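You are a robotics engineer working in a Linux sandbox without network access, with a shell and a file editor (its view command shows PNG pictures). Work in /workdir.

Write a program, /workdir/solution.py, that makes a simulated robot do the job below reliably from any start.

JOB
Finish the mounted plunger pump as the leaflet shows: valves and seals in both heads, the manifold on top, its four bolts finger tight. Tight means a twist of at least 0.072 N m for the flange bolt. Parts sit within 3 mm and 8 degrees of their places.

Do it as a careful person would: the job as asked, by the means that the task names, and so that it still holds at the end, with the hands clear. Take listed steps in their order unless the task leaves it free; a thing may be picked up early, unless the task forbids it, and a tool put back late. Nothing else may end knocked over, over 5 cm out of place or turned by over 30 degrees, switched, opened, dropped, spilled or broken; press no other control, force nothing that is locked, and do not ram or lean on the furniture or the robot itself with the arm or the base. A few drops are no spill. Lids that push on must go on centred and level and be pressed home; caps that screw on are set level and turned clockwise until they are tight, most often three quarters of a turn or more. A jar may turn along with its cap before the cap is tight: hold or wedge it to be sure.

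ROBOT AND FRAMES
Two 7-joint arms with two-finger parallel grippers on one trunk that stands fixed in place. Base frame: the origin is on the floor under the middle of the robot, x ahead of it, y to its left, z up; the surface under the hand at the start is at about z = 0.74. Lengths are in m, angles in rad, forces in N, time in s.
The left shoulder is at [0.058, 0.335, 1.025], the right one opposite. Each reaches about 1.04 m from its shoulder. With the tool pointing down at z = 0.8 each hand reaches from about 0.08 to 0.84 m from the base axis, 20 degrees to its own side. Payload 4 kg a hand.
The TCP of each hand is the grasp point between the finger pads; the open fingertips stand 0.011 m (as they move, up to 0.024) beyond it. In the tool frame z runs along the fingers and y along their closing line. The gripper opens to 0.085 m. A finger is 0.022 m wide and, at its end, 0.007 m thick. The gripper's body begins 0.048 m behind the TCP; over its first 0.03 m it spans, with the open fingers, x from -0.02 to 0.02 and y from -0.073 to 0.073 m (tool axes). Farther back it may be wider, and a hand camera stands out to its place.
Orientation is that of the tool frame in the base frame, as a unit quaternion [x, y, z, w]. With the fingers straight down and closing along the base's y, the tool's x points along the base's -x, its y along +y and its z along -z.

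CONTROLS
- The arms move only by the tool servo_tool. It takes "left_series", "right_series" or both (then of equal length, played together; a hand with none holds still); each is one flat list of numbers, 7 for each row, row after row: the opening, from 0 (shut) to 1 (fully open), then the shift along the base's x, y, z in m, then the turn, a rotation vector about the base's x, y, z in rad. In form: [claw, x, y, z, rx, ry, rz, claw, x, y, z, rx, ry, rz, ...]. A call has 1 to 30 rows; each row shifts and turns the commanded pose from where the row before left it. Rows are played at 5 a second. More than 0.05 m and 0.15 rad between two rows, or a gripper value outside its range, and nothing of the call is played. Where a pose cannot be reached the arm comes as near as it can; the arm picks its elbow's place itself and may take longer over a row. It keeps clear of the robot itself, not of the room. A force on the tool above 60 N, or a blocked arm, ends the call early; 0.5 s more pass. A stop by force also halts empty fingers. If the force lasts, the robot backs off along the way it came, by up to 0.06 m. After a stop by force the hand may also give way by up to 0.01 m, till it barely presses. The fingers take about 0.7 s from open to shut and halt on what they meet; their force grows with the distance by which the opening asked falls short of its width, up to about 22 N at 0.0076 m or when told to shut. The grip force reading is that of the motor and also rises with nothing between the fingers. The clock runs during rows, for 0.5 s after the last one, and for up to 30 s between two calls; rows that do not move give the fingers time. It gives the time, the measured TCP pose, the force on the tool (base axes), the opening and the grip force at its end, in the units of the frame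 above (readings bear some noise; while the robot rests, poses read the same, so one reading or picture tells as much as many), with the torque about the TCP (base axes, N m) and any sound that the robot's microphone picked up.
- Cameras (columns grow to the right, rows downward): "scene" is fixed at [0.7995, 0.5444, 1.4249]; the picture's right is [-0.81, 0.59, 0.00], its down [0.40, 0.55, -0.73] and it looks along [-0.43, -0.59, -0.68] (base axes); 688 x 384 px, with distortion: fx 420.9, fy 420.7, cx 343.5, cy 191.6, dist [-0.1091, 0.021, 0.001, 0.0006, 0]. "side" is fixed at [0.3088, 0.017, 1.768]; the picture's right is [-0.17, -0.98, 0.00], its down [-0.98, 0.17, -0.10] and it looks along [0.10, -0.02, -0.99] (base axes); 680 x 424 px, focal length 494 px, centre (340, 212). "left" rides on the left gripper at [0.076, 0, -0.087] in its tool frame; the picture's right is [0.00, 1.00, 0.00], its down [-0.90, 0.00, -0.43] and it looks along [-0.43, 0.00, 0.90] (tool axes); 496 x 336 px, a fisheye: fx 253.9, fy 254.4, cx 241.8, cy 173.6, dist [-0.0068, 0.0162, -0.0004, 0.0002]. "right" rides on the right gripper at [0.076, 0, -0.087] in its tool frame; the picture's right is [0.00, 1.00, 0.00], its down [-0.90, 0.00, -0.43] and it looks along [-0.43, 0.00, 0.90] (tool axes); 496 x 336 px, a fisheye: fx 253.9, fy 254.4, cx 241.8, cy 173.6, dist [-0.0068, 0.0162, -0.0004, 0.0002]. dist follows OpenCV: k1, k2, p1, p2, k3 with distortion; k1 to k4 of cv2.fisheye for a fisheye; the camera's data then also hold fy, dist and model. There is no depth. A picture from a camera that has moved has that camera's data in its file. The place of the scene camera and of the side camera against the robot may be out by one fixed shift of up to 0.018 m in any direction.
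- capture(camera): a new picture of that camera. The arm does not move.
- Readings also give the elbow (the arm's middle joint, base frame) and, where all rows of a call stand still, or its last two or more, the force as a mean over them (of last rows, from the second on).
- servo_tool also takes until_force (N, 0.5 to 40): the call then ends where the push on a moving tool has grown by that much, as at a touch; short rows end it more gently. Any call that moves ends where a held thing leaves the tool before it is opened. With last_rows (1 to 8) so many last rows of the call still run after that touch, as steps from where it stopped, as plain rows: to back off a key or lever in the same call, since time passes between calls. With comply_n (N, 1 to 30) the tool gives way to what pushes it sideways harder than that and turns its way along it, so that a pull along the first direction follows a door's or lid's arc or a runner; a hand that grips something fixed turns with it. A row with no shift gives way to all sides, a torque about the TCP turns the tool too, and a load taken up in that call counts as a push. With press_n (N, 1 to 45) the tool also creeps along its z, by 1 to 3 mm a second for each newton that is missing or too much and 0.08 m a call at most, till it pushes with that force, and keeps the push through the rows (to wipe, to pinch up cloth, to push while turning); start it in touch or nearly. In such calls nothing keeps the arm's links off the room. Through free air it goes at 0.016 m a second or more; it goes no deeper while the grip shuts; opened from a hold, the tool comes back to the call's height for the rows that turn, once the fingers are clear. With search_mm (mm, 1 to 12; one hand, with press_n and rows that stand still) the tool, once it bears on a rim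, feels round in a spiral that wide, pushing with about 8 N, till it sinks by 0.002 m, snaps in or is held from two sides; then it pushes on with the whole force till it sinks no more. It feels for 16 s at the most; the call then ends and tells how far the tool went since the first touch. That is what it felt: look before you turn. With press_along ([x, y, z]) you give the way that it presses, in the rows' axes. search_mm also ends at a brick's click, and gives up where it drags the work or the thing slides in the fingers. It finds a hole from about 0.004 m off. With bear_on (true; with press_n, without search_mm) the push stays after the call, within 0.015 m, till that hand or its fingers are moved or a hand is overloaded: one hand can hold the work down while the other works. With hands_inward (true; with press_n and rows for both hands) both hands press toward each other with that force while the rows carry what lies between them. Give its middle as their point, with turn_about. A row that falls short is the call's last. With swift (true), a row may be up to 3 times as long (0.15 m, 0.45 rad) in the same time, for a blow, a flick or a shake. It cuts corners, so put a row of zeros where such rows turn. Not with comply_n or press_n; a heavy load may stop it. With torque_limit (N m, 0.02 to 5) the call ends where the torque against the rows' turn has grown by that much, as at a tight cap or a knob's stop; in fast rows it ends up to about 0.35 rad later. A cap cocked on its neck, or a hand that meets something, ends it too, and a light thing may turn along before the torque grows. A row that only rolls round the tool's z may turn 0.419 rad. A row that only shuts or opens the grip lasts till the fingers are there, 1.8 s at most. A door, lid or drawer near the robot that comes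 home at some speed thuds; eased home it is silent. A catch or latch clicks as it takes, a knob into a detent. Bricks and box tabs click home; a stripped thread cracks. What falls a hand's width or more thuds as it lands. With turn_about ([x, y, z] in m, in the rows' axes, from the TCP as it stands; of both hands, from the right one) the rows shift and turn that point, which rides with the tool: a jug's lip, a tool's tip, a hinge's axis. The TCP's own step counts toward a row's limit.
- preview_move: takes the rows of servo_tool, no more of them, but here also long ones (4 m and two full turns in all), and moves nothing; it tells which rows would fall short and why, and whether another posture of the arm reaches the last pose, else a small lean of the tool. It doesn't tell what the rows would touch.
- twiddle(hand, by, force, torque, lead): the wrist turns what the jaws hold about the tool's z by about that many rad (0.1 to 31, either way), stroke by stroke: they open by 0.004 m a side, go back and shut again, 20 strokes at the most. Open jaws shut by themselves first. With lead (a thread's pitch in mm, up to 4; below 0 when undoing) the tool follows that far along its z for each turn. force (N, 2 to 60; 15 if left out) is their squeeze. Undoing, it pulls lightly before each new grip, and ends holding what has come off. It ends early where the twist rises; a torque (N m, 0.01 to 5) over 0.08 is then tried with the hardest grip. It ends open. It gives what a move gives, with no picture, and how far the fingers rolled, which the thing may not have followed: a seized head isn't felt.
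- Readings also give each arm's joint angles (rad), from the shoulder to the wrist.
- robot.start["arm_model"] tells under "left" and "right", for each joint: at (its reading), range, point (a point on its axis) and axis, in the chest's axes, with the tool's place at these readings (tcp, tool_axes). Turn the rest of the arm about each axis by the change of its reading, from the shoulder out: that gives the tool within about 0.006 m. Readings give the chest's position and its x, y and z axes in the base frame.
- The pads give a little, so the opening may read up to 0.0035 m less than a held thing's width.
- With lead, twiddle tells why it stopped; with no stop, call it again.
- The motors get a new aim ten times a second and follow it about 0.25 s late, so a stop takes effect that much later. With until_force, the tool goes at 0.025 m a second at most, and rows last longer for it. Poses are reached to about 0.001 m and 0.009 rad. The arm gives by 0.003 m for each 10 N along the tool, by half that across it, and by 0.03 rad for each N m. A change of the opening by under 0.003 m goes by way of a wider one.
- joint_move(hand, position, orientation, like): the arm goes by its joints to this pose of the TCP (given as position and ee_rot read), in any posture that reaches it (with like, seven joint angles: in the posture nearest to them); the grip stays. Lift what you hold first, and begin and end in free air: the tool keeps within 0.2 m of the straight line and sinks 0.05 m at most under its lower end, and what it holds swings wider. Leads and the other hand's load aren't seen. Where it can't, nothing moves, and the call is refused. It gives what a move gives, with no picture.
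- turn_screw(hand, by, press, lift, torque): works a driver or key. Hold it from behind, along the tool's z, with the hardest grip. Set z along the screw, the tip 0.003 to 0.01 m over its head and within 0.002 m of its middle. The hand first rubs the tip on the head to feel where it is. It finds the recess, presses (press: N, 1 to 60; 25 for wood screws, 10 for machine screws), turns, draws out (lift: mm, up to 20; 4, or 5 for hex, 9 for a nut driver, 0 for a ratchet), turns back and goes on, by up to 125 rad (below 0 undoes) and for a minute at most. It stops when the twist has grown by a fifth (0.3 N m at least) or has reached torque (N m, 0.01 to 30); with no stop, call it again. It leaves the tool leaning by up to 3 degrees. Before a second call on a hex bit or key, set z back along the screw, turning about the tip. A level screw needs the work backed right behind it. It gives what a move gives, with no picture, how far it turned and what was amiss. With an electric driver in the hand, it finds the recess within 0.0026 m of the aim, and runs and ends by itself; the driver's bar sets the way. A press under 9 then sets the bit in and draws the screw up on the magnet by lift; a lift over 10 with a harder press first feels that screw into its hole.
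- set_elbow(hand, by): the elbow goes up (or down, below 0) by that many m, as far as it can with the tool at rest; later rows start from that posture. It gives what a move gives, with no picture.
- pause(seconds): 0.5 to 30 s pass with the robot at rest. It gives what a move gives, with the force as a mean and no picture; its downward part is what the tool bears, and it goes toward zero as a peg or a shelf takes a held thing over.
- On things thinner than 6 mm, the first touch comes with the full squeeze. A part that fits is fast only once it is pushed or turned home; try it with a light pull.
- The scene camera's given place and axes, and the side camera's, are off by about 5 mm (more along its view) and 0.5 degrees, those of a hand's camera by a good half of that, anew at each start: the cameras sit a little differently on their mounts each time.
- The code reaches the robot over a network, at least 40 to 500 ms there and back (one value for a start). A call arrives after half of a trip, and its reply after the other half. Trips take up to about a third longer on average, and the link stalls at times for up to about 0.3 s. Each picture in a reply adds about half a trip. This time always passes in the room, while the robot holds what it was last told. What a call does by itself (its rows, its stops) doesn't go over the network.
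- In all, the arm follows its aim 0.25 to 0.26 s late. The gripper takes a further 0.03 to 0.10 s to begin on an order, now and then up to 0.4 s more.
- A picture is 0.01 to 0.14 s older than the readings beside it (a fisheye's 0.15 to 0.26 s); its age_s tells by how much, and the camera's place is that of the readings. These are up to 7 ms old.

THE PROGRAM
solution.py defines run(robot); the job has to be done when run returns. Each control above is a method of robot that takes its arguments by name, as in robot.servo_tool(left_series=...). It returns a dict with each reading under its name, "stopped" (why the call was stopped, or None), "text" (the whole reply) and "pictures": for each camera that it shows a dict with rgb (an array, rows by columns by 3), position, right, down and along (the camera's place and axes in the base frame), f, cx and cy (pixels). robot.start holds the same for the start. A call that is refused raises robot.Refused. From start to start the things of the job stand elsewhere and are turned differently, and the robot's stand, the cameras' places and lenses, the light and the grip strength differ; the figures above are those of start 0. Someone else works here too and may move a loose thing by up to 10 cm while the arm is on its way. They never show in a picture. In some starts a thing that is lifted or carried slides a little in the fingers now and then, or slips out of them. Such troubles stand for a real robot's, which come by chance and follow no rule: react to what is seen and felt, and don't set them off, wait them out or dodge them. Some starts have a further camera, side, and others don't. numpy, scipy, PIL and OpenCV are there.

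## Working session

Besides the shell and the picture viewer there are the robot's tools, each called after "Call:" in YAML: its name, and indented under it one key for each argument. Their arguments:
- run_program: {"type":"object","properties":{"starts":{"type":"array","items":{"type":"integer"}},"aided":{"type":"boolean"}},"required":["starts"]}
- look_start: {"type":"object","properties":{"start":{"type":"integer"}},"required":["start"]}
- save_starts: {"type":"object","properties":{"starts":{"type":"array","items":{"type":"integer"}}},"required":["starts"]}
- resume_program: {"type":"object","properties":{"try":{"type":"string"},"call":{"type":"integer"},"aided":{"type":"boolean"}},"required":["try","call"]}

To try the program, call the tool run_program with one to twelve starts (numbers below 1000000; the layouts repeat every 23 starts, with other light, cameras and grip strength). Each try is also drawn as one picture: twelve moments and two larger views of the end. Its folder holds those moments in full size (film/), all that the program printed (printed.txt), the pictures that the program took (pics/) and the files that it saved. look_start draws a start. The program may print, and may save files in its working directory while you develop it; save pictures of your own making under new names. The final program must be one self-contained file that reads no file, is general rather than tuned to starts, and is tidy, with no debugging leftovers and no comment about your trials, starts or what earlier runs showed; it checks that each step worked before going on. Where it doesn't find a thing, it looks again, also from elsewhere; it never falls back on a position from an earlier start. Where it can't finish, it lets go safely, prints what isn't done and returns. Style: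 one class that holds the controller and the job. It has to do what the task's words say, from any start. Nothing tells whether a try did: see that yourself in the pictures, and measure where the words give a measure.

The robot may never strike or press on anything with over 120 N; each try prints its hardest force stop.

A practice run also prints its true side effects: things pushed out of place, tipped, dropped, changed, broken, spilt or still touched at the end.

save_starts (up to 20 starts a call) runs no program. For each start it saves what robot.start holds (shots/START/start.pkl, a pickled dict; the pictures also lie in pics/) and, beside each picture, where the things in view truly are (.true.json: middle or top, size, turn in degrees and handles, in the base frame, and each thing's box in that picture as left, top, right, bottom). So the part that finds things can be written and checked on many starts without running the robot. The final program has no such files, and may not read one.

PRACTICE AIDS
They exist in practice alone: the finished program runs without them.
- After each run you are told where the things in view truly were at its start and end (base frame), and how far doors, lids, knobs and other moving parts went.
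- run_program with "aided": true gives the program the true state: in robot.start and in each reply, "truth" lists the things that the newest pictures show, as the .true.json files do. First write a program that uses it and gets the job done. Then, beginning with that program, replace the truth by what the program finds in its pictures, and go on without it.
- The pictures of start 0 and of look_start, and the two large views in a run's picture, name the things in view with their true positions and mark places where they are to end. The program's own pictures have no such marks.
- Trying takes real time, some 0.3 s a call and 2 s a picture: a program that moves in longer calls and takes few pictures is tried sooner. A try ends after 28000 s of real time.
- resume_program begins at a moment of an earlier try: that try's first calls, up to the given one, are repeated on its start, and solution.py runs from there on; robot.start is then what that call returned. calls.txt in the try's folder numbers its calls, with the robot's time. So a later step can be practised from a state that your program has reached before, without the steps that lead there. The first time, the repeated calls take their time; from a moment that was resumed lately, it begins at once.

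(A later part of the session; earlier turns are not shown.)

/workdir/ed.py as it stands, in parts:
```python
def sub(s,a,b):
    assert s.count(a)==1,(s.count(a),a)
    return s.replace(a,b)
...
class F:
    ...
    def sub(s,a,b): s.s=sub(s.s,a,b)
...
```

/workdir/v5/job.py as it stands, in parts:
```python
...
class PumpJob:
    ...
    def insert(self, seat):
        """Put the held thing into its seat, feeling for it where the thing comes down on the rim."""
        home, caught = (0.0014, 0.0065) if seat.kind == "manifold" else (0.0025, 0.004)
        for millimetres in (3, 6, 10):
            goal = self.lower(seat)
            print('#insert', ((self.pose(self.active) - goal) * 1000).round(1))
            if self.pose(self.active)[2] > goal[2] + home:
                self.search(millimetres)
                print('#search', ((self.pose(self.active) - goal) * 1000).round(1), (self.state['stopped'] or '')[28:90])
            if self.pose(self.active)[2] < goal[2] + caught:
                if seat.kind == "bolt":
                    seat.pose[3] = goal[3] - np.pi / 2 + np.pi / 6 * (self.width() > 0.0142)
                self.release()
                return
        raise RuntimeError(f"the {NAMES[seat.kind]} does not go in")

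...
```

```bash
cd /workdir && sed -n 520,722p job.py; cat hook.py; cat ov2.sh ov3.sh
```

```text
        return True

    def stow_covered_bolts(self, manifold_seat):
        """Stand those bolts in the block that the fitted manifold would hang over."""
        hole = Record(kind="bolt", pose=self.on_pump(HOLE_OFFSET, -HEAD_OFFSET, PARTS["bolt"].seat), floor=FLANGE)
        later = height_maps([*self.fixed, *self.spare("block"), manifold_seat])
        for bolt in self.spare("bolt"):
            cost = plan_carry(bolt, hole, later, self.hands()).cost
            if cost > AWKWARD["bolt"] and any(self.plan([bolt], [place]).cost < cost - 1
                                              for place in self.places(bolt, "bolt")):
                self.put_away(bolt, "bolt")

    def fetch(self, thing, seat):
        """Bring a thing to a seat on the pump, after standing it up or making room around it if need be."""
        planner = partial(self.plan, [thing], [seat])
        plan = self.prepared(thing, planner)
        for _ in range(ATTEMPTS):
            if thing.kind != seat.kind:
                self.recover(thing)
                plan = self.prepared(thing, planner)
        if thing.kind == seat.kind and plan.cost > AWKWARD[seat.kind] and self.make_room(plan):
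            plan = self.prepared(thing, planner)
        self.carry(plan)

    # ---- checking

    def touch(self, point, opening=0.0, force=5, yaw=None):
        """Press the fingertips on a point; returns how far above it they come to rest (-0.005 if on nothing)."""
        plan = plan_touch(point, opening, self.maps(), self.hands(), yaw)
        if plan.cost == np.inf:
            raise RuntimeError("a seat cannot be reached")
        self.hover(plan.hand, opening, raised(plan.pose, 0.012))
        height = self.feel(raised(plan.pose, -0.005), force) - 0.005
        print('#touch', round(height * 1000, 1))
        return height

    def inspect(self, seat):
        """Press a part home and check it. Returns its pose, or None if the seat is empty."""
        checks = {"blue": self.inspect_blue, "seal": self.inspect_seal, "manifold": self.inspect_manifold}
        self.fitted.append(seat)
        try:
            return checks.get(seat.kind, self.inspect_top)(seat)
        finally:
            self.fitted.pop()

    def inspect_top(self, seat, opening=0.0):
        high = self.touch(seat.pose, opening)
        return seat.pose + (0, 0, high, 0) if high > -0.003 else None

    def inspect_blue(self, seat):
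        """A blue valve lies too deep to be felt unless it sticks, so it is also looked for."""
        high = self.touch(np.r_[seat.pose[:2], FLANGE])
        if high > 0.0015:
            return np.r_[seat.pose[:2], FLANGE + high, 0]
        view, = self.mounted([self.look(self.active, np.r_[seat.pose[:2], FLANGE])])
        print('#blue', share_like(view, "blue", seat.pose))
        return seat.pose if share_like(view, "blue", seat.pose) > 0.4 else None

    def inspect_seal(self, seat):
        """A cocked seal lies over its valve's top; the shut fingers press it level there and rub it till it drops."""
        for millimetres in (4, 6, 8):
            high = self.touch(np.r_[seat.pose[:2], FLANGE + PARTS["white"].seat])
            if high < -0.003:
                raise RuntimeError("a white delivery valve has left its seat")
            if high < 0.0015:
                return self.inspect_top(seat, 0.0215)
            self.search(millimetres)
            print('#search', self.pose(self.active)[:3] - seat.pose[:3], (self.state['stopped'] or '')[28:90])
        raise RuntimeError("a port seal is cocked on its valve")

    def inspect_manifold(self, seat):
        highs, views = [], []
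        for end in flange_middles(seat.pose):
            highs.append(self.touch(end, force=10))
            for _ in range(2):
                views.append(self.look(self.active, end, earlier=views[-1:]))
        slope = (highs[1] - highs[0]) / (2 * HEAD_OFFSET)
        found = locate_manifold(self.mounted(views), seat.pose + (0, 0, np.mean(highs), 0), 0.001, slope)
        print('#seated', None if found is None else ((found.pose - seat.pose) * 1000).round(1))
        if found is None or min(highs) < -0.003:
            return None
        return np.r_[found.pose[:2], seat.pose[2] + np.mean(highs), found.pose[3]]

    # ---- the steps

    def reset(self, pose, seat):
        """Take a part that sits badly at that pose off its seat and fit it again."""
        print(f"Trying again: the {NAMES[seat.kind]} sits badly.")
        part = Record(kind=seat.kind, pose=pose.copy())
        if seat.kind in VALVES:
            part.kind = f"askew {seat.kind}"
            part.pose[2] = max(pose[2], FLANGE + ASKEW[part.kind].depth + 0.001)
        self.loose.append(part)
        self.fetch(part, seat)

    def fit(self, kind, x, y):
        """Fit a part at that place of the pump, a bolt at that place of the manifold.

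        One that still sits badly when pressed again is reset, except for a seal, which would lift its valve out.
        """
        base = next(thing.pose for thing in self.fixed + self.fitted
                    if thing.kind == ("manifold" if kind == "bolt" else "pump"))
        pose = np.r_[base[:2] + turned([x, y], base[3]), FLANGE + SIZES[kind].seat, base[3]]
        seat = Record(kind=kind, pose=pose, floor=FLANGE)
        pose = self.inspect(seat) if kind in self.doubtful else None
        if pose is None:
            if not self.spare(kind):
                raise RuntimeError(f"no {NAMES[kind]} is to be seen")
            if kind == "manifold":
                self.stow_covered_bolts(seat)
            self.fetch(self.plan(self.spare(kind), [seat]).thing, seat)
            pose = self.inspect(seat)
        for resetting in (False, True, True):
            if pose is not None and not is_seated(pose, seat):
                if resetting and kind != "seal":
                    self.reset(pose, seat)
                pose = self.inspect(seat)
        if pose is None or not is_seated(pose, seat):
            raise RuntimeError(f"the {NAMES[kind]} is not in its seat")
        seat.pose = np.r_[pose[:2], seat.pose[2], pose[3]]
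        self.fitted.append(seat)

    def screw_down(self, bolt):
        """Turn a bolt clockwise, stroke by stroke, till two grips in a row meet the twist of a tight bolt."""
        plan = plan_strokes(bolt, self.maps(bolt))
        if plan.cost == np.inf:
            raise RuntimeError("a bolt cannot be reached")
        opening, flat, last = PARTS["bolt"].width + 0.009, np.pi / 3, plan.pose[3] - plan.stroke
        print('#strokes', plan.hand, plan.pose.round(3), round(plan.stroke, 2), round(plan.cost, 2))
        self.hover(plan.hand, opening, plan.pose)
        if self.feel(plan.pose, 4) > 0.003:
            raise RuntimeError("the fingers met something on the way to a bolt")
        yaw, total, stops, top = plan.pose[3], 0.0, 0, bolt.pose[2]
        while total < 60:
            stopped = self.roll(0.0, min(last - yaw, -0.5), torque_limit=TWIST)
            by = yaw - self.pose(plan.hand)[3]
            total += by
            print('#stroke', round(by, 2), round(total, 1), self.width(), self.state[f"{plan.hand}_wrist_torque"], self.state[f"{plan.hand}_wrist_force"], ((self.pose(plan.hand) - plan.pose)[:3] * 1000).round(1), stopped and stopped[28:70])
            if not self.holds("bolt", PARTS["bolt"].width):
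                raise RuntimeError("a bolt is not between the fingers")
            stops = (stops + 1 if by < 0.6 else 1) if stopped else 0
            if stops == 2:
                break
            back = flat * np.floor((plan.pose[3] - yaw + by + 0.1) / flat)
            yaw += back - by
            self.roll(opening, back)
            sunk = min(PITCH * total / (2 * np.pi), top - FLANGE - PARTS["bolt"].seat + THREAD)
            self.move({plan.hand: [np.r_[plan.pose[:2], plan.pose[2] - sunk, yaw, 0]]})
        self.set_opening(opening)
        bolt.pose[3] = self.pose(plan.hand)[3] - np.pi / 2
        return stops == 2

    def tighten(self, bolt):
        """Screw a bolt down and feel that its head has come down on the flange."""
        home = FLANGE + PARTS["bolt"].seat - THREAD
        for _ in range(3):
            twisted = self.screw_down(bolt)
            bolt.pose[2] = home
            bolt.pose[2] += self.touch(bolt.pose[:3])
            if twisted and abs(bolt.pose[2] - home) < 0.0015:
                self.tight.append(bolt)
                return
        raise RuntimeError("a flange bolt is not tight")

    def persist(self, step, *arguments):
        """Do a step. After a mishap, free the hand, look the table over anew and do it again."""
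        for _ in range(ATTEMPTS):
            try:
                if self.unsure:
                    self.put_down()
                    self.untwist()
                    self.survey()
                    self.unsure = False
                return step(*arguments)
            except RuntimeError as trouble:
                print(f"Trouble: {trouble}.")
                self.unsure = True
        raise RuntimeError("too many attempts at one step")

    def assemble(self):
        for hand in sorted(SIDE, key=lambda hand: SIDE[hand] * self.state[f"{hand}_position"][1]):
            self.unfold(hand)
        for step in STEPS:
            self.persist(self.fit, *step)
        for bolt in [seat for seat in self.fitted if seat.kind == "bolt"]:
            self.persist(self.tighten, bolt)

    def run(self):
        try:
            self.assemble()
            print("The pump is finished.")
        except RuntimeError as trouble:
            unfitted = ", ".join(NAMES[kind] for kind, *_ in STEPS[len(self.fitted):]) or "nothing"
            print(f"Not finished ({trouble}). Still to fit: {unfitted}. Bolts not tight: {4 - len(self.tight)}.")
        try:
            self.put_down()
            self.park()
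        except RuntimeError as trouble:
            print(f"The hand is not clear: {trouble}.")


def run(robot):
    PumpJob(robot).run()


# ---- development harness (not part of the final program)
import pickle as _pk, time as _tm, traceback as _tb, builtins as _bi
_OUT=[]
def print(*a):
    _OUT.append(f'[{_Spy.now:7.1f}] '+' '.join(str(x) for x in a)); open('out.txt','w').write('\n'.join(_OUT)+'\n')
class _Spy:
    now=0
    def __init__(s,r):
        s._r=r;s.start={k:v for k,v in r.start.items() if k!='truth'};s.Refused=r.Refused;s.truth0=r.start.get('truth');s.truth=s.truth0
        s.log=[dict(n=0,name='start',args={},reply=s._slim(r.start))]
    def _slim(s,r):
        d={k:v for k,v in r.items() if k!='pictures'}
        d['pictures']={c:{k:v for k,v in p.items() if k!='rgb'} for c,p in (r.get('pictures') or {}).items()}
        d['text']='\n'.join(l for l in r.get('text','').split('\n') if not l.startswith(('left_','right_','chest','time_s','truth')))
        return d
    def __getattr__(s,name):
        f=getattr(s._r,name)
        def g(**k):
            import inspect
            who='<'.join(x.function for x in inspect.stack(0)[1:7] if x.function not in('_call','call','run','<lambda>','<listcomp>'))
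            try: r=f(**k)
            except Exception as e:
                s.log.append(dict(n=len(s.log),name=name,args=k,reply=None,who=who,err=str(e)));raise
            s.log.append(dict(n=len(s.log),name=name,args=k,reply=s._slim(r),who=who));_Spy.now=r.get('time_s',_Spy.now)
            s.truth=r.get('truth',s.truth)
            if len(s.log)%40==0: s.save()
            return {k:v for k,v in r.items() if k!='truth'}
        return g
    def save(s): _pk.dump(s.log,open('log.pkl','wb'))
_run=run
def run(robot):
    spy=_Spy(robot)
    try: _run(spy)
    except Exception: print(_tb.format_exc())
    finally:
        spy.save();_bi.print(_OUT[-1][-300:] if _OUT else '')
# compact story of a run
grep -E "Trouble|Trying|#drop|#plan|#located|#room|#slid|Traceback|Error|finished" runs/$1/out.txt | sed -E -e 's/array|[()]//g; s/ +/ /g; s/suction valve|delivery valve//; s/^\[ *([0-9]+)\.[0-9]\]/\1/' -e "s/#located (.*) \[([^]]*)\], \[[^]]*\], '(.*)'/L \3 \2/; s/#plan ([a-z_]*) ([0-9.]*) .*(left|right) (t[^ ]*).*/P \1 \2 \3 \4/; s/(0\.[0-9]{3})[0-9]/\1/g; s/Trouble: injected drop.//" | awk 'NF>1' | awk '{k=$2 $3 $4; if(!($2=="L" && k==p)) printf "%s; ", $0; p=k} END{print ""}' | cut -c1-${2:-3000}
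sed -n '/#drop/,$p' runs/$1/out.txt | grep -E "#drop|#touch|#at pick|Trouble|Trying|#seated|#insert|#search|#room|#plan" | head -${2:-40} | sed -E 's/ +/ /g; s/^\[ ?([0-9]+)\.[0-9]\]/\1/; s/#//; s/(\.[0-9]{4})[0-9]+/\1/g; s/it sank and.*/sank/; s/(plan [a-z_]* [0-9.]*).*/\1/' | cut -c1-75 | tr '\n' ';' | sed 's/[0-9]* touch/t/g'; echo
```

```bash
cd /workdir && python3 - <<'E'
from ed import F
with F('job.py') as f:
    f.sub('''        home, caught = (0.0014, 0.0065) if seat.kind == "manifold" else (0.0025, 0.004)
''','''        home, caught = {"manifold": (0.0014, 0.0065), "seal": (0.0025, 0.009)}.get(seat.kind, (0.0025, 0.004))
''')
E
sh mk.sh; grep -n "home, caught" job.py; tail -3 solution.py; sed -n 1,90p geo.py
```

```text
411:        home, caught = {"manifold": (0.0014, 0.0065), "seal": (0.0025, 0.009)}.get(seat.kind, (0.0025, 0.004))
    except Exception: print(_tb.format_exc())
    finally:
        spy.save();_bi.print(_OUT[-1][-300:] if _OUT else '')


# ---------------------------------------------------------------- shapes and clearance

def box(x0, x1, y0, y1):
    return np.array([(x0, y0), (x1, y0), (x1, y1), (x0, y1)], float)


def disc(radius, x=0.0, y=0.0):
    return arc(radius, 20, (x, y))[:, :2]


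def solid(outline, top, underside=-1.0):
    """An upright prism on a convex outline; its heights count from the pose of the thing that it belongs to."""
    return Record(outline=outline, top=top, underside=underside)


def pump_solids():
    oval = cv2.convexHull(MANIFOLD_OUTLINE[:, :2].astype(np.float32))[:, 0]
    half = [(box(-0.063, 0.048, 0, 0.092), -0.073), (box(-0.037, 0.048, 0, 0.042), 0.005),
            (box(0.013, 0.048, 0, 0.050), 0.005), (box(-0.116, -0.076, 0, 0.030), 0.005),
            (box(-0.116, -0.076, 0, 0.038), -0.012), (box(-0.126, -0.116, 0, 0.045), 0.016),
            (box(-0.017, 0.017, 0, 0.088), -0.007), (box(-0.024, 0.024, 0, 0.088), -0.014),
            (box(0, 0.036, 0, 0.100), -0.05), (box(-0.016, 0.016, 0, 0.140), -0.015, -0.054),
            (box(-0.050, 0, 0.080, 0.106), -0.015, -0.045), (box(-0.027, 0.027, 0.134, 0.143), -0.014, -0.054),
            (box(0.015, 0.026, 0.134, 0.150), -0.014, -0.054), (box(-0.026, -0.015, 0.134, 0.150), -0.014, -0.054),
            (oval + (0, HEAD_OFFSET), 0.0, -0.012)]
    gearbox = np.array([(-0.076, -0.040), (-0.076, 0.032), (-0.068, 0.048), (-0.037, 0.048),
                        (-0.037, -0.063), (-0.050, -0.063)])
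    hose = [solid(disc(0.008, x, np.interp(x, [-0.090, -0.070, -0.045, -0.020], [-0.088, -0.104, -0.116, -0.120])),
                  -0.039, -0.056) for x in np.linspace(-0.090, -0.020, 12)]
    return ([solid(outline * (1, side), *heights) for outline, *heights in half for side in (1, -1)] + hose
            + [solid(gearbox, 0.008), solid(disc(0.013, 0.023), 0.012), solid(disc(0.0115, *HOSE_END), -0.027, -0.055)])


def manifold_solids():
    oval = cv2.convexHull(MANIFOLD_OUTLINE[:, :2].astype(np.float32))[:, 0]
    return [solid(oval + (0, HEAD_OFFSET), 0.0), solid(oval - (0, HEAD_OFFSET), 0.0),
            solid(box(-0.008, 0.008, KNOB, 0.159), 0.0), solid(disc(0.017, 0, KNOB), 0.024)]


SOLIDS = {kind: [solid(disc(part.radius), 0.0, -part.height - 0.001)]
          for kind, part in {**PARTS, **INVERTED, **ASKEW}.items()}
SOLIDS.update({kind: [solid(box(-NECK, PARTS[upright(kind)].height - NECK, -part.width / 2, part.width / 2), 0.0)]
               for kind, part in FALLEN.items()})
SOLIDS.update(
    edges=[solid(box(*bounds), 0.0005) for bounds in ((-1, -0.294, -1, 1), (-1, 1, 0.59, 1.5), (-1, 1, -1.5, -0.59))],
    pump=pump_solids(), manifold=manifold_solids(), block=[solid(box(-0.046, 0.046, -0.046, 0.046), 0.0)],
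    dish=[solid(disc(0.004, *point), 0.0) for point in arc(0.081, 120)[:, :2]] + [solid(disc(0.081), -0.009)],
    leaflet=[solid(box(x - 0.003, 0.196 - x, -0.215, 0.215), 2.75 * (x + 0.004)) for x in np.arange(0, 0.096, 0.004)],
    trunk=[solid(box(-0.2, 0.16, -0.45, 0.45), 1.0)])
MAP_CORNER, MAP_STEP, MAP_SIZE = np.array([0.05, -0.9]), 0.001, (1050, 1800)
MARGINS = {0: 8.0, 2: 3.0, 4: 1.0, 7: 0.3, 11: 0.0}  # sideways room in mm, and the cost of having no more


def painted(background, patches):
    """A map of the table on which each patch, an outline with a value, covers those before it."""
    values = np.full(MAP_SIZE, background, np.float32)
    for outline, value in patches:
        corners = np.rint(16 * (outline - MAP_CORNER)[:, ::-1] / MAP_STEP).astype(np.int32)
        cv2.fillConvexPoly(values, corners, float(value), shift=4)
    return values


def height_maps(things):
    """For each margin, the height of whatever stands within that margin of a point of the table.

    The maps for routes and their stops also keep above any place that a loose part could have been moved to.
    The maps "under" tell up to which height there is room beneath what hangs over.
    """
    prisms = [solid(turned(part.outline, thing.pose[3]) + thing.pose[:2], thing.pose[2] + part.top,
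                    thing.pose[2] + part.underside) for thing in things for part in SOLIDS[thing.kind]]
    heights = painted(TABLE, [(part.outline, part.top) for part in sorted(prisms, key=lambda part: part.top)])
    under = painted(2.0, [(part.outline, part.underside) for part in sorted(prisms, key=lambda part: -part.underside)])
    maps = {("under", margin): cv2.erode(under, cv2.getStructuringElement(cv2.MORPH_ELLIPSE, (2 * margin + 1,) * 2))
            for margin in (0, 2, 7)}
    for margin in range(max(MARGINS) + 1):
        if margin in MARGINS:
            maps[margin] = heights
        heights = cv2.dilate(heights, cv2.getStructuringElement((cv2.MORPH_RECT, cv2.MORPH_CROSS)[margin % 2], (3, 3)))
    return {**maps, "route": np.maximum(maps[7], LOOSE_TOP), "stop": np.maximum(maps[11], LOOSE_TOP)}


def map_index(points):
    index = np.clip(np.rint((points[..., :2] - MAP_CORNER) / MAP_STEP).astype(int), 0, np.subtract(MAP_SIZE, 1))
    return index[..., 0], index[..., 1]


def height_at(heights, points):
    return heights[map_index(points)]
```

Call:
run_program:
  starts: [506,507,508,509,510,517,520,523,524,525]

```text
start 506: the program ran to its end; ended at 958 s after 435 calls; force stops 0; side effects: none; picture: runs/030_start506/film.png
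truly, at the start (base frame, m): blue suction valve middle [0.551, 0.252, 0.75], turned 137.0 degrees; white delivery valve middle [0.609, 0.136, 0.75], turned -57.0 degrees; black port seal middle [0.47, 0.291, 0.753], turned -95.0 degrees; blue suction valve middle [0.306, 0.046, 0.75], turned -126.0 degrees; white delivery valve middle [0.354, 0.091, 0.75], turned 103.0 degrees; black port seal middle [0.474, 0.337, 0.753], turned -95.0 degrees; delivery manifold middle [0.335, -0.169, 0.764], turned -95.0 degrees; flange bolt middle [0.527, -0.221, 0.761], turned 31.0 degrees; flange bolt middle [0.634, -0.093, 0.761], turned 6.0 degrees; flange bolt middle [0.655, -0.04, 0.761], turned 166.0 degrees; flange bolt middle [0.49, -0.155, 0.761], turned -121.0 degrees; red valve dish middle [0.432, 0.317, 0.746], turned -95.0 degrees; drilled bolt block middle [0.455, -0.25, 0.754], turned -90.0 degrees
truly, at the end (base frame, m): blue suction valve middle [0.525, 0.171, 0.803], turned 134.0 degrees; white delivery valve middle [0.525, -0.071, 0.822], turned -57.0 degrees; black port seal middle [0.525, -0.071, 0.823], turned -97.0 degrees; blue suction valve middle [0.525, -0.071, 0.803], turned -124.0 degrees; white delivery valve middle [0.525, 0.171, 0.822], turned 106.0 degrees; black port seal middle [0.525, 0.171, 0.823], turned -95.0 degrees; delivery manifold middle [0.525, 0.033, 0.845], turned -90.0 degrees; flange bolt middle [0.552, -0.071, 0.833], turned 7.0 degrees; flange bolt middle [0.552, 0.171, 0.833], turned -66.0 degrees; flange bolt middle [0.498, -0.071, 0.833], turned 146.0 degrees; flange bolt middle [0.498, 0.171, 0.833], turned -144.0 degrees; red valve dish middle [0.432, 0.317, 0.746], turned -95.0 degrees; drilled bolt block middle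 [0.455, -0.25, 0.754], turned -90.0 degrees
[  953.5] The pump is finished.

start 507: the program ran to its end; ended at 1380 s after 538 calls; force stops 0; side effects: none; picture: runs/030_start507/film.png
truly, at the start (base frame, m): blue suction valve middle [0.772, 0.237, 0.75], turned -48.0 degrees; white delivery valve middle [0.787, 0.336, 0.75], turned 95.0 degrees; black port seal middle [0.592, 0.308, 0.753], turned -75.0 degrees; blue suction valve middle [0.409, 0.047, 0.75], turned -2.0 degrees; white delivery valve middle [0.563, -0.063, 0.75], turned -93.0 degrees; black port seal middle [0.58, 0.353, 0.753], turned -75.0 degrees; delivery manifold middle [0.488, -0.001, 0.764], turned -91.0 degrees; flange bolt middle [0.555, -0.187, 0.761], turned 48.0 degrees; flange bolt middle [0.417, -0.058, 0.761], turned -97.0 degrees; flange bolt middle [0.612, -0.181, 0.761], turned -111.0 degrees; flange bolt middle [0.571, -0.101, 0.761], turned -90.0 degrees; red valve dish middle [0.548, 0.32, 0.746], turned -75.0 degrees; drilled bolt block middle [0.605, -0.3, 0.754], turned -90.0 degrees
truly, at the end (base frame, m): blue suction valve middle [0.675, 0.121, 0.803], turned -62.0 degrees; white delivery valve middle [0.675, -0.121, 0.822], turned 76.0 degrees; black port seal middle [0.675, 0.121, 0.823], turned -77.0 degrees; blue suction valve middle [0.675, -0.121, 0.803], turned 4.0 degrees; white delivery valve middle [0.675, 0.121, 0.822], turned -94.0 degrees; black port seal middle [0.675, -0.121, 0.823], turned 3.0 degrees; delivery manifold middle [0.675, -0.018, 0.845], turned -90.0 degrees; flange bolt middle [0.702, -0.121, 0.833], turned 22.0 degrees; flange bolt middle [0.648, -0.121, 0.833], turned -119.0 degrees; flange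 bolt middle [0.702, 0.121, 0.833], turned -120.0 degrees; flange bolt middle [0.648, 0.121, 0.833], turned -91.0 degrees; red valve dish middle [0.548, 0.32, 0.746], turned -75.0 degrees; drilled bolt block middle [0.605, -0.3, 0.754], turned -90.0 degrees
[ 1374.3] The pump is finished.

start 508: the program ran to its end; ended at 1061 s after 456 calls; force stops 0; side effects: none; picture: runs/030_start508/film.png
truly, at the start (base frame, m): blue suction valve middle [0.628, 0.112, 0.75], turned -169.0 degrees; white delivery valve middle [0.508, 0.217, 0.75], turned -25.0 degrees; black port seal middle [0.672, 0.246, 0.753], turned -101.0 degrees; blue suction valve middle [0.525, 0.015, 0.75], turned 45.0 degrees; white delivery valve middle [0.551, 0.083, 0.75], turned -24.0 degrees; black port seal middle [0.68, 0.291, 0.753], turned -101.0 degrees; delivery manifold middle [0.408, -0.111, 0.764], turned 80.0 degrees; flange bolt middle [0.724, -0.328, 0.761], turned 110.0 degrees; flange bolt middle [0.593, -0.234, 0.761], turned 152.0 degrees; flange bolt middle [0.627, -0.234, 0.761], turned -97.0 degrees; flange bolt middle [0.411, -0.321, 0.761], turned 61.0 degrees; drilled bolt block middle [0.555, -0.35, 0.754], turned -90.0 degrees
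truly, at the end (base frame, m): blue suction valve middle [0.625, 0.071, 0.803], turned -170.0 degrees; white delivery valve middle [0.625, 0.071, 0.822], turned -12.0 degrees; black port seal middle [0.625, -0.17, 0.823], turned -85.0 degrees; blue suction valve middle [0.625, -0.171, 0.803], turned 46.0 degrees; white delivery valve middle [0.625, -0.17, 0.822], turned -10.0 degrees; black port seal middle [0.625, 0.072, 0.823], turned -103.0 degrees; delivery manifold middle [0.625, -0.067, 0.845], turned -90.0 degrees; flange bolt middle [0.652, 0.071, 0.833], turned 130.0 degrees; flange bolt middle [0.598, 0.071, 0.833], turned 127.0 degrees; flange bolt middle [0.598, -0.171, 0.833], turned -115.0 degrees; flange bolt middle [0.652, -0.171, 0.833], turned 37.0 degrees; drilled bolt block middle [0.555, -0.351, 0.754], turned -90.0 degrees; red valve dish middle [0.637, 0.276, 0.746], turned -101.0 degrees
[ 1055.5] The pump is finished.

start 509: the program ran to its end; ended at 1057 s after 445 calls; force stops 0; side effects: none; picture: runs/030_start509/film.png
truly, at the start (base frame, m): blue suction valve middle [0.273, 0.634, 0.75], turned -33.0 degrees; white delivery valve middle [0.266, 0.559, 0.75], turned -122.0 degrees; black port seal middle [0.486, 0.632, 0.753], turned -87.0 degrees; blue suction valve middle [0.519, 0.525, 0.75], turned 0.0 degrees; white delivery valve middle [0.616, 0.597, 0.75], turned 105.0 degrees; black port seal middle [0.484, 0.678, 0.753], turned -87.0 degrees; delivery manifold middle [0.343, 0.33, 0.764], turned -103.0 degrees; flange bolt middle [0.371, 0.019, 0.761], turned -166.0 degrees; flange bolt middle [0.602, 0.041, 0.761], turned -55.0 degrees; flange bolt middle [0.566, 0.136, 0.761],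 turned 158.0 degrees; flange bolt middle [0.467, 0.215, 0.761], turned 124.0 degrees; drilled bolt block middle [0.455, 0.05, 0.754], turned -90.0 degrees; red valve dish middle [0.446, 0.653, 0.746], turned -87.0 degrees
truly, at the end (base frame, m): blue suction valve middle [0.525, 0.229, 0.803], turned -26.0 degrees; white delivery valve middle [0.525, 0.471, 0.822], turned -108.0 degrees; black port seal middle [0.526, 0.23, 0.823], turned -90.0 degrees; blue suction valve middle [0.525, 0.471, 0.803], turned 2.0 degrees; white delivery valve middle [0.525, 0.229, 0.822], turned 144.0 degrees; black port seal middle [0.525, 0.472, 0.823], turned -79.0 degrees; delivery manifold middle [0.525, 0.333, 0.845], turned -90.0 degrees; flange bolt middle [0.498, 0.471, 0.833], turned 171.0 degrees; flange bolt middle [0.552, 0.229, 0.833], turned -70.0 degrees; flange bolt middle [0.552, 0.471, 0.833], turned 117.0 degrees; flange bolt middle [0.498, 0.229, 0.833], turned 120.0 degrees; red valve dish middle [0.445, 0.653, 0.746], turned -87.0 degrees
[ 1052.6] The pump is finished.

start 510: the program ran to its end; ended at 1147 s after 430 calls; force stops 0; side effects: none; picture: runs/030_start510/film.png
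truly, at the start (base frame, m): blue suction valve middle [0.448, 0.048, 0.75], turned 103.0 degrees; white delivery valve middle [0.476, -0.012, 0.75], turned 33.0 degrees; black port seal middle [0.463, 0.178, 0.753], turned -104.0 degrees; blue suction valve middle [0.54, 0.063, 0.75], turned 115.0 degrees; white delivery valve middle [0.492, 0.046, 0.75], turned -138.0 degrees; black port seal middle [0.474, 0.222, 0.753], turned -104.0 degrees; delivery manifold middle [0.366, -0.093, 0.764], turned -92.0 degrees; flange bolt middle [0.434, -0.26, 0.761], turned -22.0 degrees; flange bolt middle [0.669, -0.239, 0.761], turned 27.0 degrees; flange bolt middle [0.438, -0.125, 0.761], turned 51.0 degrees; flange bolt middle [0.633, -0.256, 0.761], turned -70.0 degrees; red valve dish middle [0.43, 0.21, 0.746], turned -104.0 degrees; drilled bolt block middle [0.505, -0.4, 0.754], turned -90.0 degrees
truly, at the end (base frame, m): blue suction valve middle [0.575, -0.221, 0.803], turned 120.0 degrees; white delivery valve middle [0.575, 0.021, 0.822], turned 28.0 degrees; black port seal middle [0.575, -0.221, 0.823], turned -104.0 degrees; blue suction valve middle [0.575, 0.021, 0.803], turned 120.0 degrees; white delivery valve middle [0.575, -0.221, 0.822], turned -83.0 degrees; black port seal middle [0.575, 0.021, 0.823], turned -105.0 degrees; delivery manifold middle [0.575, -0.117, 0.845], turned -90.0 degrees; flange bolt middle [0.602, -0.221, 0.833], turned -44.0 degrees; flange bolt middle [0.548, -0.221, 0.833], turned 8.0 degrees; flange bolt middle [0.548, 0.021, 0.833], turned 23.0 degrees; flange bolt middle [0.602, 0.021, 0.833], turned -93.0 degrees; drilled bolt block middle [0.505, -0.4, 0.754], turned -90.0 degrees; red valve dish middle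 [0.429, 0.21, 0.746], turned -104.0 degrees
[ 1140.2] The pump is finished.

start 517: the program ran to its end; ended at 1164 s after 486 calls; force stops 0; side effects: none; picture: runs/030_start517/film.png
truly, at the start (base frame, m): blue suction valve middle [0.301, 0.28, 0.75], turned 38.0 degrees; white delivery valve middle [0.405, 0.249, 0.753], turned 46.0 degrees; black port seal middle [0.485, 0.167, 0.753], turned -90.0 degrees; blue suction valve middle [0.281, 0.055, 0.75], turned 92.0 degrees; white delivery valve middle [0.63, 0.285, 0.75], turned -9.0 degrees; black port seal middle [0.485, 0.213, 0.753], turned -90.0 degrees; delivery manifold middle [0.355, -0.104, 0.764], turned -92.0 degrees; flange bolt middle [0.352, -0.417, 0.761], turned 109.0 degrees; flange bolt middle [0.414, -0.305, 0.761], turned 160.0 degrees; flange bolt middle [0.576, -0.224, 0.761], turned 93.0 degrees; flange bolt middle [0.463, -0.312, 0.761], turned 105.0 degrees; pump leaflet middle [0.753, -0.076, 0.873], turned -81.0 degrees; red valve dish middle [0.445, 0.19, 0.746], turned -90.0 degrees; drilled bolt block middle [0.455, -0.4, 0.754], turned -90.0 degrees
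truly, at the end (base frame, m): blue suction valve middle [0.525, 0.021, 0.803], turned 43.0 degrees; white delivery valve middle [0.525, 0.021, 0.822], turned 92.0 degrees; black port seal middle [0.524, -0.22, 0.823], turned -85.0 degrees; blue suction valve middle [0.525, -0.221, 0.803], turned 93.0 degrees; white delivery valve middle [0.525, -0.221, 0.822], turned 60.0 degrees; black port seal middle [0.525, 0.022, 0.823], turned -81.0 degrees; delivery manifold middle [0.524, -0.117, 0.845], turned -90.0 degrees; flange bolt middle [0.498, -0.221, 0.833], turned 89.0 degrees; flange bolt middle [0.552, -0.221, 0.833], turned 143.0 degrees; flange bolt middle [0.498, 0.021, 0.833], turned 81.0 degrees; flange bolt middle [0.552, 0.021, 0.833], turned 89.0 degrees; drilled bolt block middle [0.455, -0.4, 0.754], turned -90.0 degrees; red valve dish middle [0.444, 0.191, 0.746], turned -90.0 degrees
[ 1158.6] The pump is finished.

start 520: the program ran to its end; ended at 1192 s after 488 calls; force stops 0; side effects: none; picture: runs/030_start520/film.png
truly, at the start (base frame, m): blue suction valve middle [0.404, 0.152, 0.75], turned -95.0 degrees; white delivery valve middle [0.757, 0.313, 0.75], turned -154.0 degrees; black port seal middle [0.513, 0.341, 0.753], turned -104.0 degrees; blue suction valve middle [0.716, 0.21, 0.75], turned 106.0 degrees; white delivery valve middle [0.612, 0.251, 0.75], turned -33.0 degrees; black port seal middle [0.524, 0.386, 0.753], turned -104.0 degrees; delivery manifold middle [0.568, -0.086, 0.764], turned -171.0 degrees; flange bolt middle [0.476, -0.217, 0.761], turned -45.0 degrees; flange bolt middle [0.749, -0.207, 0.761], turned 17.0 degrees; flange bolt middle [0.456, -0.325, 0.761], turned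 -129.0 degrees; flange bolt middle [0.461, -0.277, 0.761], turned 4.0 degrees; drilled bolt block middle [0.555, -0.25, 0.754], turned -90.0 degrees; red valve dish middle [0.48, 0.373, 0.746], turned -104.0 degrees
truly, at the end (base frame, m): blue suction valve middle [0.625, -0.071, 0.803], turned -94.0 degrees; white delivery valve middle [0.625, -0.071, 0.822], turned -101.0 degrees; black port seal middle [0.624, -0.07, 0.823], turned -91.0 degrees; blue suction valve middle [0.625, 0.171, 0.803], turned 101.0 degrees; white delivery valve middle [0.625, 0.171, 0.822], turned -31.0 degrees; black port seal middle [0.624, 0.171, 0.823], turned -97.0 degrees; delivery manifold middle [0.624, 0.033, 0.845], turned -90.0 degrees; flange bolt middle [0.598, -0.071, 0.833], turned -85.0 degrees; flange bolt middle [0.652, 0.171, 0.833], turned -15.0 degrees; flange bolt middle [0.652, -0.071, 0.833], turned -152.0 degrees; flange bolt middle [0.598, 0.171, 0.833], turned -11.0 degrees; red valve dish middle [0.48, 0.373, 0.746], turned -104.0 degrees; drilled bolt block middle [0.555, -0.25, 0.754], turned -90.0 degrees
[ 1186.4] The pump is finished.

start 523: the program ran to its end; ended at 1143 s after 503 calls; force stops 0; side effects: none; picture: runs/030_start523/film.png
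truly, at the start (base frame, m): blue suction valve middle [0.686, 0.252, 0.75], turned -103.0 degrees; white delivery valve middle [0.385, 0.399, 0.75], turned -83.0 degrees; black port seal middle [0.602, 0.364, 0.753], turned -81.0 degrees; blue suction valve middle [0.472, 0.503, 0.75], turned 1.0 degrees; white delivery valve middle [0.523, 0.438, 0.753], turned -123.0 degrees; black port seal middle [0.595, 0.41, 0.753], turned -81.0 degrees; delivery manifold middle [0.468, 0.095, 0.764], turned 119.0 degrees; flange bolt middle [0.463, -0.105, 0.761], turned 84.0 degrees; flange bolt middle [0.571, -0.115, 0.761], turned -95.0 degrees; flange bolt middle [0.679, 0.013, 0.761], turned -156.0 degrees; flange bolt middle [0.578, -0.318, 0.761], turned 60.0 degrees; red valve dish middle [0.559, 0.381, 0.746], turned -81.0 degrees; drilled bolt block middle [0.555, -0.2, 0.754], turned -90.0 degrees
truly, at the end (base frame, m): blue suction valve middle [0.625, 0.221, 0.803], turned -111.0 degrees; white delivery valve middle [0.625, -0.021, 0.822], turned -82.0 degrees; black port seal middle [0.625, 0.222, 0.823], turned -78.0 degrees; blue suction valve middle [0.625, -0.021, 0.803], turned -1.0 degrees; white delivery valve middle [0.625, 0.221, 0.822], turned -126.0 degrees; black port seal middle [0.625, -0.02, 0.823], turned -81.0 degrees; delivery manifold middle [0.625, 0.083, 0.845], turned -90.0 degrees; flange bolt middle [0.652, 0.221, 0.833], turned 58.0 degrees; flange bolt middle [0.598, 0.221, 0.833], turned -113.0 degrees; flange bolt middle [0.598, -0.021, 0.833], turned -122.0 degrees; flange bolt middle [0.652, -0.021, 0.833], turned 38.0 degrees; red valve dish middle [0.558, 0.38, 0.746], turned -82.0 degrees; drilled bolt block middle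 [0.555, -0.201, 0.754], turned -89.0 degrees
[ 1138.5] The pump is finished.

start 524: the program ran to its end; ended at 1127 s after 492 calls; force stops 0; side effects: none; picture: runs/030_start524/film.png
truly, at the start (base frame, m): blue suction valve middle [0.366, 0.229, 0.75], turned -160.0 degrees; white delivery valve middle [0.494, 0.116, 0.75], turned -32.0 degrees; black port seal middle [0.517, 0.222, 0.753], turned -110.0 degrees; blue suction valve middle [0.626, 0.191, 0.75], turned -71.0 degrees; white delivery valve middle [0.758, 0.299, 0.75], turned 157.0 degrees; black port seal middle [0.533, 0.265, 0.753], turned -110.0 degrees; delivery manifold middle [0.408, -0.117, 0.764], turned -87.0 degrees; flange bolt middle [0.656, -0.25, 0.761], turned 31.0 degrees; flange bolt middle [0.529, -0.175, 0.761], turned 77.0 degrees; flange bolt middle [0.488, -0.477, 0.761], turned -123.0 degrees; flange bolt middle [0.619, -0.225, 0.761], turned 151.0 degrees; red valve dish middle [0.488, 0.257, 0.746], turned -110.0 degrees; drilled bolt block middle [0.555, -0.35, 0.754], turned -90.0 degrees
truly, at the end (base frame, m): blue suction valve middle [0.625, -0.171, 0.803], turned -163.0 degrees; white delivery valve middle [0.625, -0.171, 0.822], turned -32.0 degrees; black port seal middle [0.625, -0.171, 0.823], turned -118.0 degrees; blue suction valve middle [0.625, 0.071, 0.803], turned -63.0 degrees; white delivery valve middle [0.625, 0.071, 0.822], turned 161.0 degrees; black port seal middle [0.625, 0.071, 0.823], turned -109.0 degrees; delivery manifold middle [0.625, -0.068, 0.845], turned -90.0 degrees; flange bolt middle [0.652, 0.071, 0.833], turned -62.0 degrees; flange bolt middle [0.598, 0.071, 0.833], turned 47.0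 degrees; flange bolt middle [0.652, -0.171, 0.833], turned -144.0 degrees; flange bolt middle [0.598, -0.171, 0.833], turned 116.0 degrees; drilled bolt block middle [0.556, -0.35, 0.754], turned -90.0 degrees; red valve dish middle [0.488, 0.255, 0.746], turned -111.0 degrees
[ 1122.0] The pump is finished.

start 525: the program ran to its end; ended at 1084 s after 459 calls; force stops 0; side effects: none; picture: runs/030_start525/film.png
truly, at the start (base frame, m): blue suction valve middle [0.312, 0.271, 0.75], turned -122.0 degrees; white delivery valve middle [0.571, 0.438, 0.75], turned -59.0 degrees; black port seal middle [0.506, 0.237, 0.753], turned -96.0 degrees; blue suction valve middle [0.646, 0.224, 0.75], turned -158.0 degrees; white delivery valve middle [0.343, 0.344, 0.75], turned -50.0 degrees; black port seal middle [0.511, 0.283, 0.753], turned -96.0 degrees; delivery manifold middle [0.403, -0.243, 0.764], turned -89.0 degrees; flange bolt middle [0.532, -0.427, 0.761], turned 66.0 degrees; flange bolt middle [0.578, -0.172, 0.761], turned 130.0 degrees; flange bolt middle [0.63, -0.21, 0.761], turned 72.0 degrees; flange bolt middle [0.624, -0.154, 0.761], turned -49.0 degrees; red valve dish middle [0.469, 0.264, 0.746], turned -96.0 degrees; drilled bolt block middle [0.505, -0.3, 0.754], turned -90.0 degrees; pump leaflet middle [0.781, -0.096, 0.873], turned -91.0 degrees
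truly, at the end (base frame, m): blue suction valve middle [0.575, 0.121, 0.803], turned -112.0 degrees; black port seal middle [0.575, -0.121, 0.823], turned -91.0 degrees; blue suction valve middle [0.575, -0.121, 0.803], turned -167.0 degrees; white delivery valve middle [0.575, 0.121, 0.822], turned -25.0 degrees; black port seal middle [0.575, 0.121, 0.823], turned -88.0 degrees; delivery manifold middle [0.575, -0.017, 0.845], turned -90.0 degrees; flange bolt middle [0.602, -0.121, 0.833], turned 49.0 degrees; flange bolt middle [0.548, -0.121, 0.833], turned 120.0 degrees; flange bolt middle [0.602, 0.121, 0.833], turned -20.0 degrees; flange bolt middle [0.548, 0.121, 0.833], turned -178.0 degrees; drilled bolt block middle [0.505, -0.3, 0.754], turned -90.0 degrees; red valve dish middle [0.47, 0.264, 0.746], turned -95.0 degrees
[ 1077.7] The pump is finished.
```

```bash
cd /workdir; for d in runs/030_*; do echo "== $d"; grep -E "Trouble|Trying|Traceback|#room|#slid|#search" $d/out.txt | cut -c1-130; done; ls runs/030_start525; grep -E "#touch|#seated|#blue" runs/030_start525/out.txt | cut -c1-70 | tr '\n' ';'
```

```text
== runs/030_start506
[  186.4] #search [-0.2 -0.2  0.5 -1.2 -3.3] : it sank and bears again, or is held from two sides; the comm
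[  285.9] #search [-0.3 -1.  -0.7  5.2 11.2] : it sank and bears again, or is held from two sides; the comm
[  486.4] #search [-1.5 -1.2  1.2 -2.8 -5. ] : it sank and bears again, or is held from two sides; the comm
== runs/030_start507
[  234.3] #room inf 9.8 ['manifold'] True
[  339.6] Trouble: the white delivery valve is not between the fingers.
[  400.3] #room inf 10.3 [] True
[  466.7] #slid [-0.03464102 -0.02        0.        ] [ 5.28900173e-01 -8.21849087e-02  7.59009538e-01 -4.94039022e-05]
[  509.4] #room inf inf [] False
[  509.4] Trouble: the port seal cannot be reached.
[  604.2] #search [ -1.4   1.1  -0.8 -11.9 -13.6] : it sank and bears again, or is held from two sides; the comm
[  843.0] #room 4.8 4.8 [] False
== runs/030_start508
[  211.4] #search [-0.4 -0.6 -0.3 -5.5  2.8] ): it sank and bears again, or is held from two sides; the com
[  285.8] #search [-2.5  0.3 -0.7  7.7 -8.5] : it sank and bears again, or is held from two sides; the comm
[  335.8] #search [-1.  -0.7 -0.9  8.9 -8.3] : it sank and bears again, or is held from two sides; the comm
[  531.6] #search [-0.6 -1.8 -0.  -3.8 -2.6] ): it sank and bears again, or is held from two sides; the com
[  595.6] #search [-0.  -1.7 -1.3 -7.6 -9.6] 
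== runs/030_start509
[  271.4] #search [-0.1  0.3 -0.6  7.1 -0.4] : it sank and bears again, or is held from two sides; the comm
[  405.6] #search [ 2.4  0.9 -0.7 -2.8  1. ] 
[  440.0] #search [ 1.   1.4 -0.1 11.8  3.8] : it sank and bears again, or is held from two sides; the comm
[  524.7] #search [-0.4 -0.9 -0.1  5.6  6.7] : it sank and bears again, or is held from two sides; the comm
== runs/030_start510
[  318.1] #search [ 0.2 -0.8 -0.9 18.4  1. ] 
[  367.1] #search [ 0.3  0.4 -0.9 -6.4 -3. ] : it sank and bears again, or is held from two sides; the comm
== runs/030_start517
[  151.2] Trouble: the blue suction valve has been moved.
[  227.7] #search [-0.9  0.2 -0.6  6.4 13.5] : it sank and bears again, or is held from two sides; the comm
[  263.6] #search [ 0.2 -0.4  0.1  6.7 -3.3] : it sank and bears again, or is held from two sides; the comm
[  306.1] #search [-0.  -0.1 -0.1  6.3  6. ] : it sank and bears again, or is held from two sides; the comm
[  352.6] #search [ 0.5  0.3 -0.9 -1.8  0.8] ): it sank and bears again, or is held from two sides; the com
[  401.0] #search [-0.1  1.9 -0.9  7.9 -6. ] : it sank and bears again, or is held from two sides; the comm
[  425.9] #room inf 1.9 [] True
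[  471.1] #slid [-0.02462019  0.0043412   0.        ] [ 0.3299376  -0.08346186  0.76387807 -0.04355743]
[  503.3] #search [-1.3  1.5 -0.5 -3.7 -1.4] ): it sank and bears again, or is held from two sides; the com
[  611.5] #search [ 1.8 -1.  -1.  -4.5 -4.6] 
== runs/030_start520
[  161.5] Trouble: the blue suction valve has been moved.
[  280.4] #search [-0.7 -0.3 -0.7 -7.3 -7.3] : it sank and bears again, or is held from two sides; the comm
[  322.1] #search [-0.4 -0.5 -0.5 -2.3  2.7] : it sank and bears again, or is held from two sides; the comm
[  368.1] #search [ -0.5   0.7  -0.8  -5.2 -19. ] : it sank and bears again, or is held from two sides; the comm
[  436.5] #room inf 2.3 [] True
[  472.2] #slid [-0.02052121 -0.05638156  0.        ] [ 0.56322545 -0.13770839  0.7638692  -1.41560892]
[  514.9] #search [-1.5  0.9 -0.6  3.3  7.1] 
== runs/030_start523
[  169.5] Trouble: the blue suction valve is not between the fingers.
[  269.0] #search [-0.   0.3 -0.4  1.3 -5.6] : it sank and bears again, or is held from two sides; the comm
[  299.9] #search [ 0.2 -0.   0.6  1.4 -4.4] : it sank and bears again, or is held from two sides; the comm
[  442.4] #room inf 1.9 [] True
[  473.4] #slid [-0.03939231 -0.00694593  0.        ] [0.43733213 0.07328718 0.76377691 3.65591875]
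[  559.6] #search [ 0.1 -0.2 -1.3  6.3 -1.3] ): it sank and bears again, or is held from two sides; the com
[  596.7] #search [ 0.3 -0.5 -1.1 -1.5  5.6] ): it sank and bears again, or is held from two sides; the com
== runs/030_start524
[  135.1] #search [-0.7  0.1 -0.4  8.1  4.6] ): it sank and bears again, or is held from two sides; the com
[  209.1] #search [-0.8  0.9  0.3  5.3  3.1] ): it sank and bears again, or is held from two sides; the com
[  236.8] Trouble: the white delivery valve is not between the fingers.
[  316.5] #search [-0.3  0.8 -0.9  1.4 -2.4] : it sank and bears again, or is held from two sides; the comm
[  606.6] #search [-0.8 -1.1 -0.8  8.9 -9. ] ): it sank and bears again, or is held from two sides; the com
== runs/030_start525
[  150.2] #search [ -1.3  -1.3  -0.1  19.  -16.3] : it sank and bears again, or is held from two sides; the comm
[  252.8] #search [-0.3 -0.3  0.6 -1.1 -1.5] : it sank and bears again, or is held from two sides; the comm
[  294.8] #search [ -1.4  -0.8  -0.1  11.  -10.2] : it sank and bears again, or is held from two sides; the comm
[  355.2] #search [-0.1  1.4 -0.8 -0.4 -0.8] 
[  432.5] #search [ -0.9  -2.3  -0.2   2.1 -11.3] ): it sank and bears again, or is held from two sides; the com
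[  493.2] #search [-0.5  2.6 -0.6  1.8 -4.4] ): it sank and bears again, or is held from two sides; the com
[  530.2] #search [ -0.5   1.6  -0.6  -1.5 -10.2] ): it sank and bears again, or is held from two sides; the com
[  573.2] #search [ -0.4   1.7  -0.1   5.5 -14.5] ): it sank and bears again, or is held from two sides; the com
calls.txt
film
film.png
log.pkl
out.txt
pics
printed.txt
solution.py
[  156.4] #touch -0.0;[  158.9] #blue 1.0;[  186.2] #touch -0.1;[  188.7] #blue 1.0;[  225.9] #touch 0.0;[  258.9] #touch -0.3;[  306.0] #touch -0.0;[  312.2] #touch -0.2;[  361.5] #touch -0.2;[  366.6] #touch -0.3;[  438.4] #touch -0.1;[  455.7] #touch -0.3;[  459.9] #seated [-0.1 -1.9  0.1  1.2];[  498.7] #touch 0.0;[  536.3] #touch -0.1;[  584.6] #touch -0.2;[  630.4] #touch 0.1;[  741.5] #touch 0.6;[  855.1] #touch 0.6;[  966.6] #touch 0.4;[ 1077.7] #touch 0.4;
```

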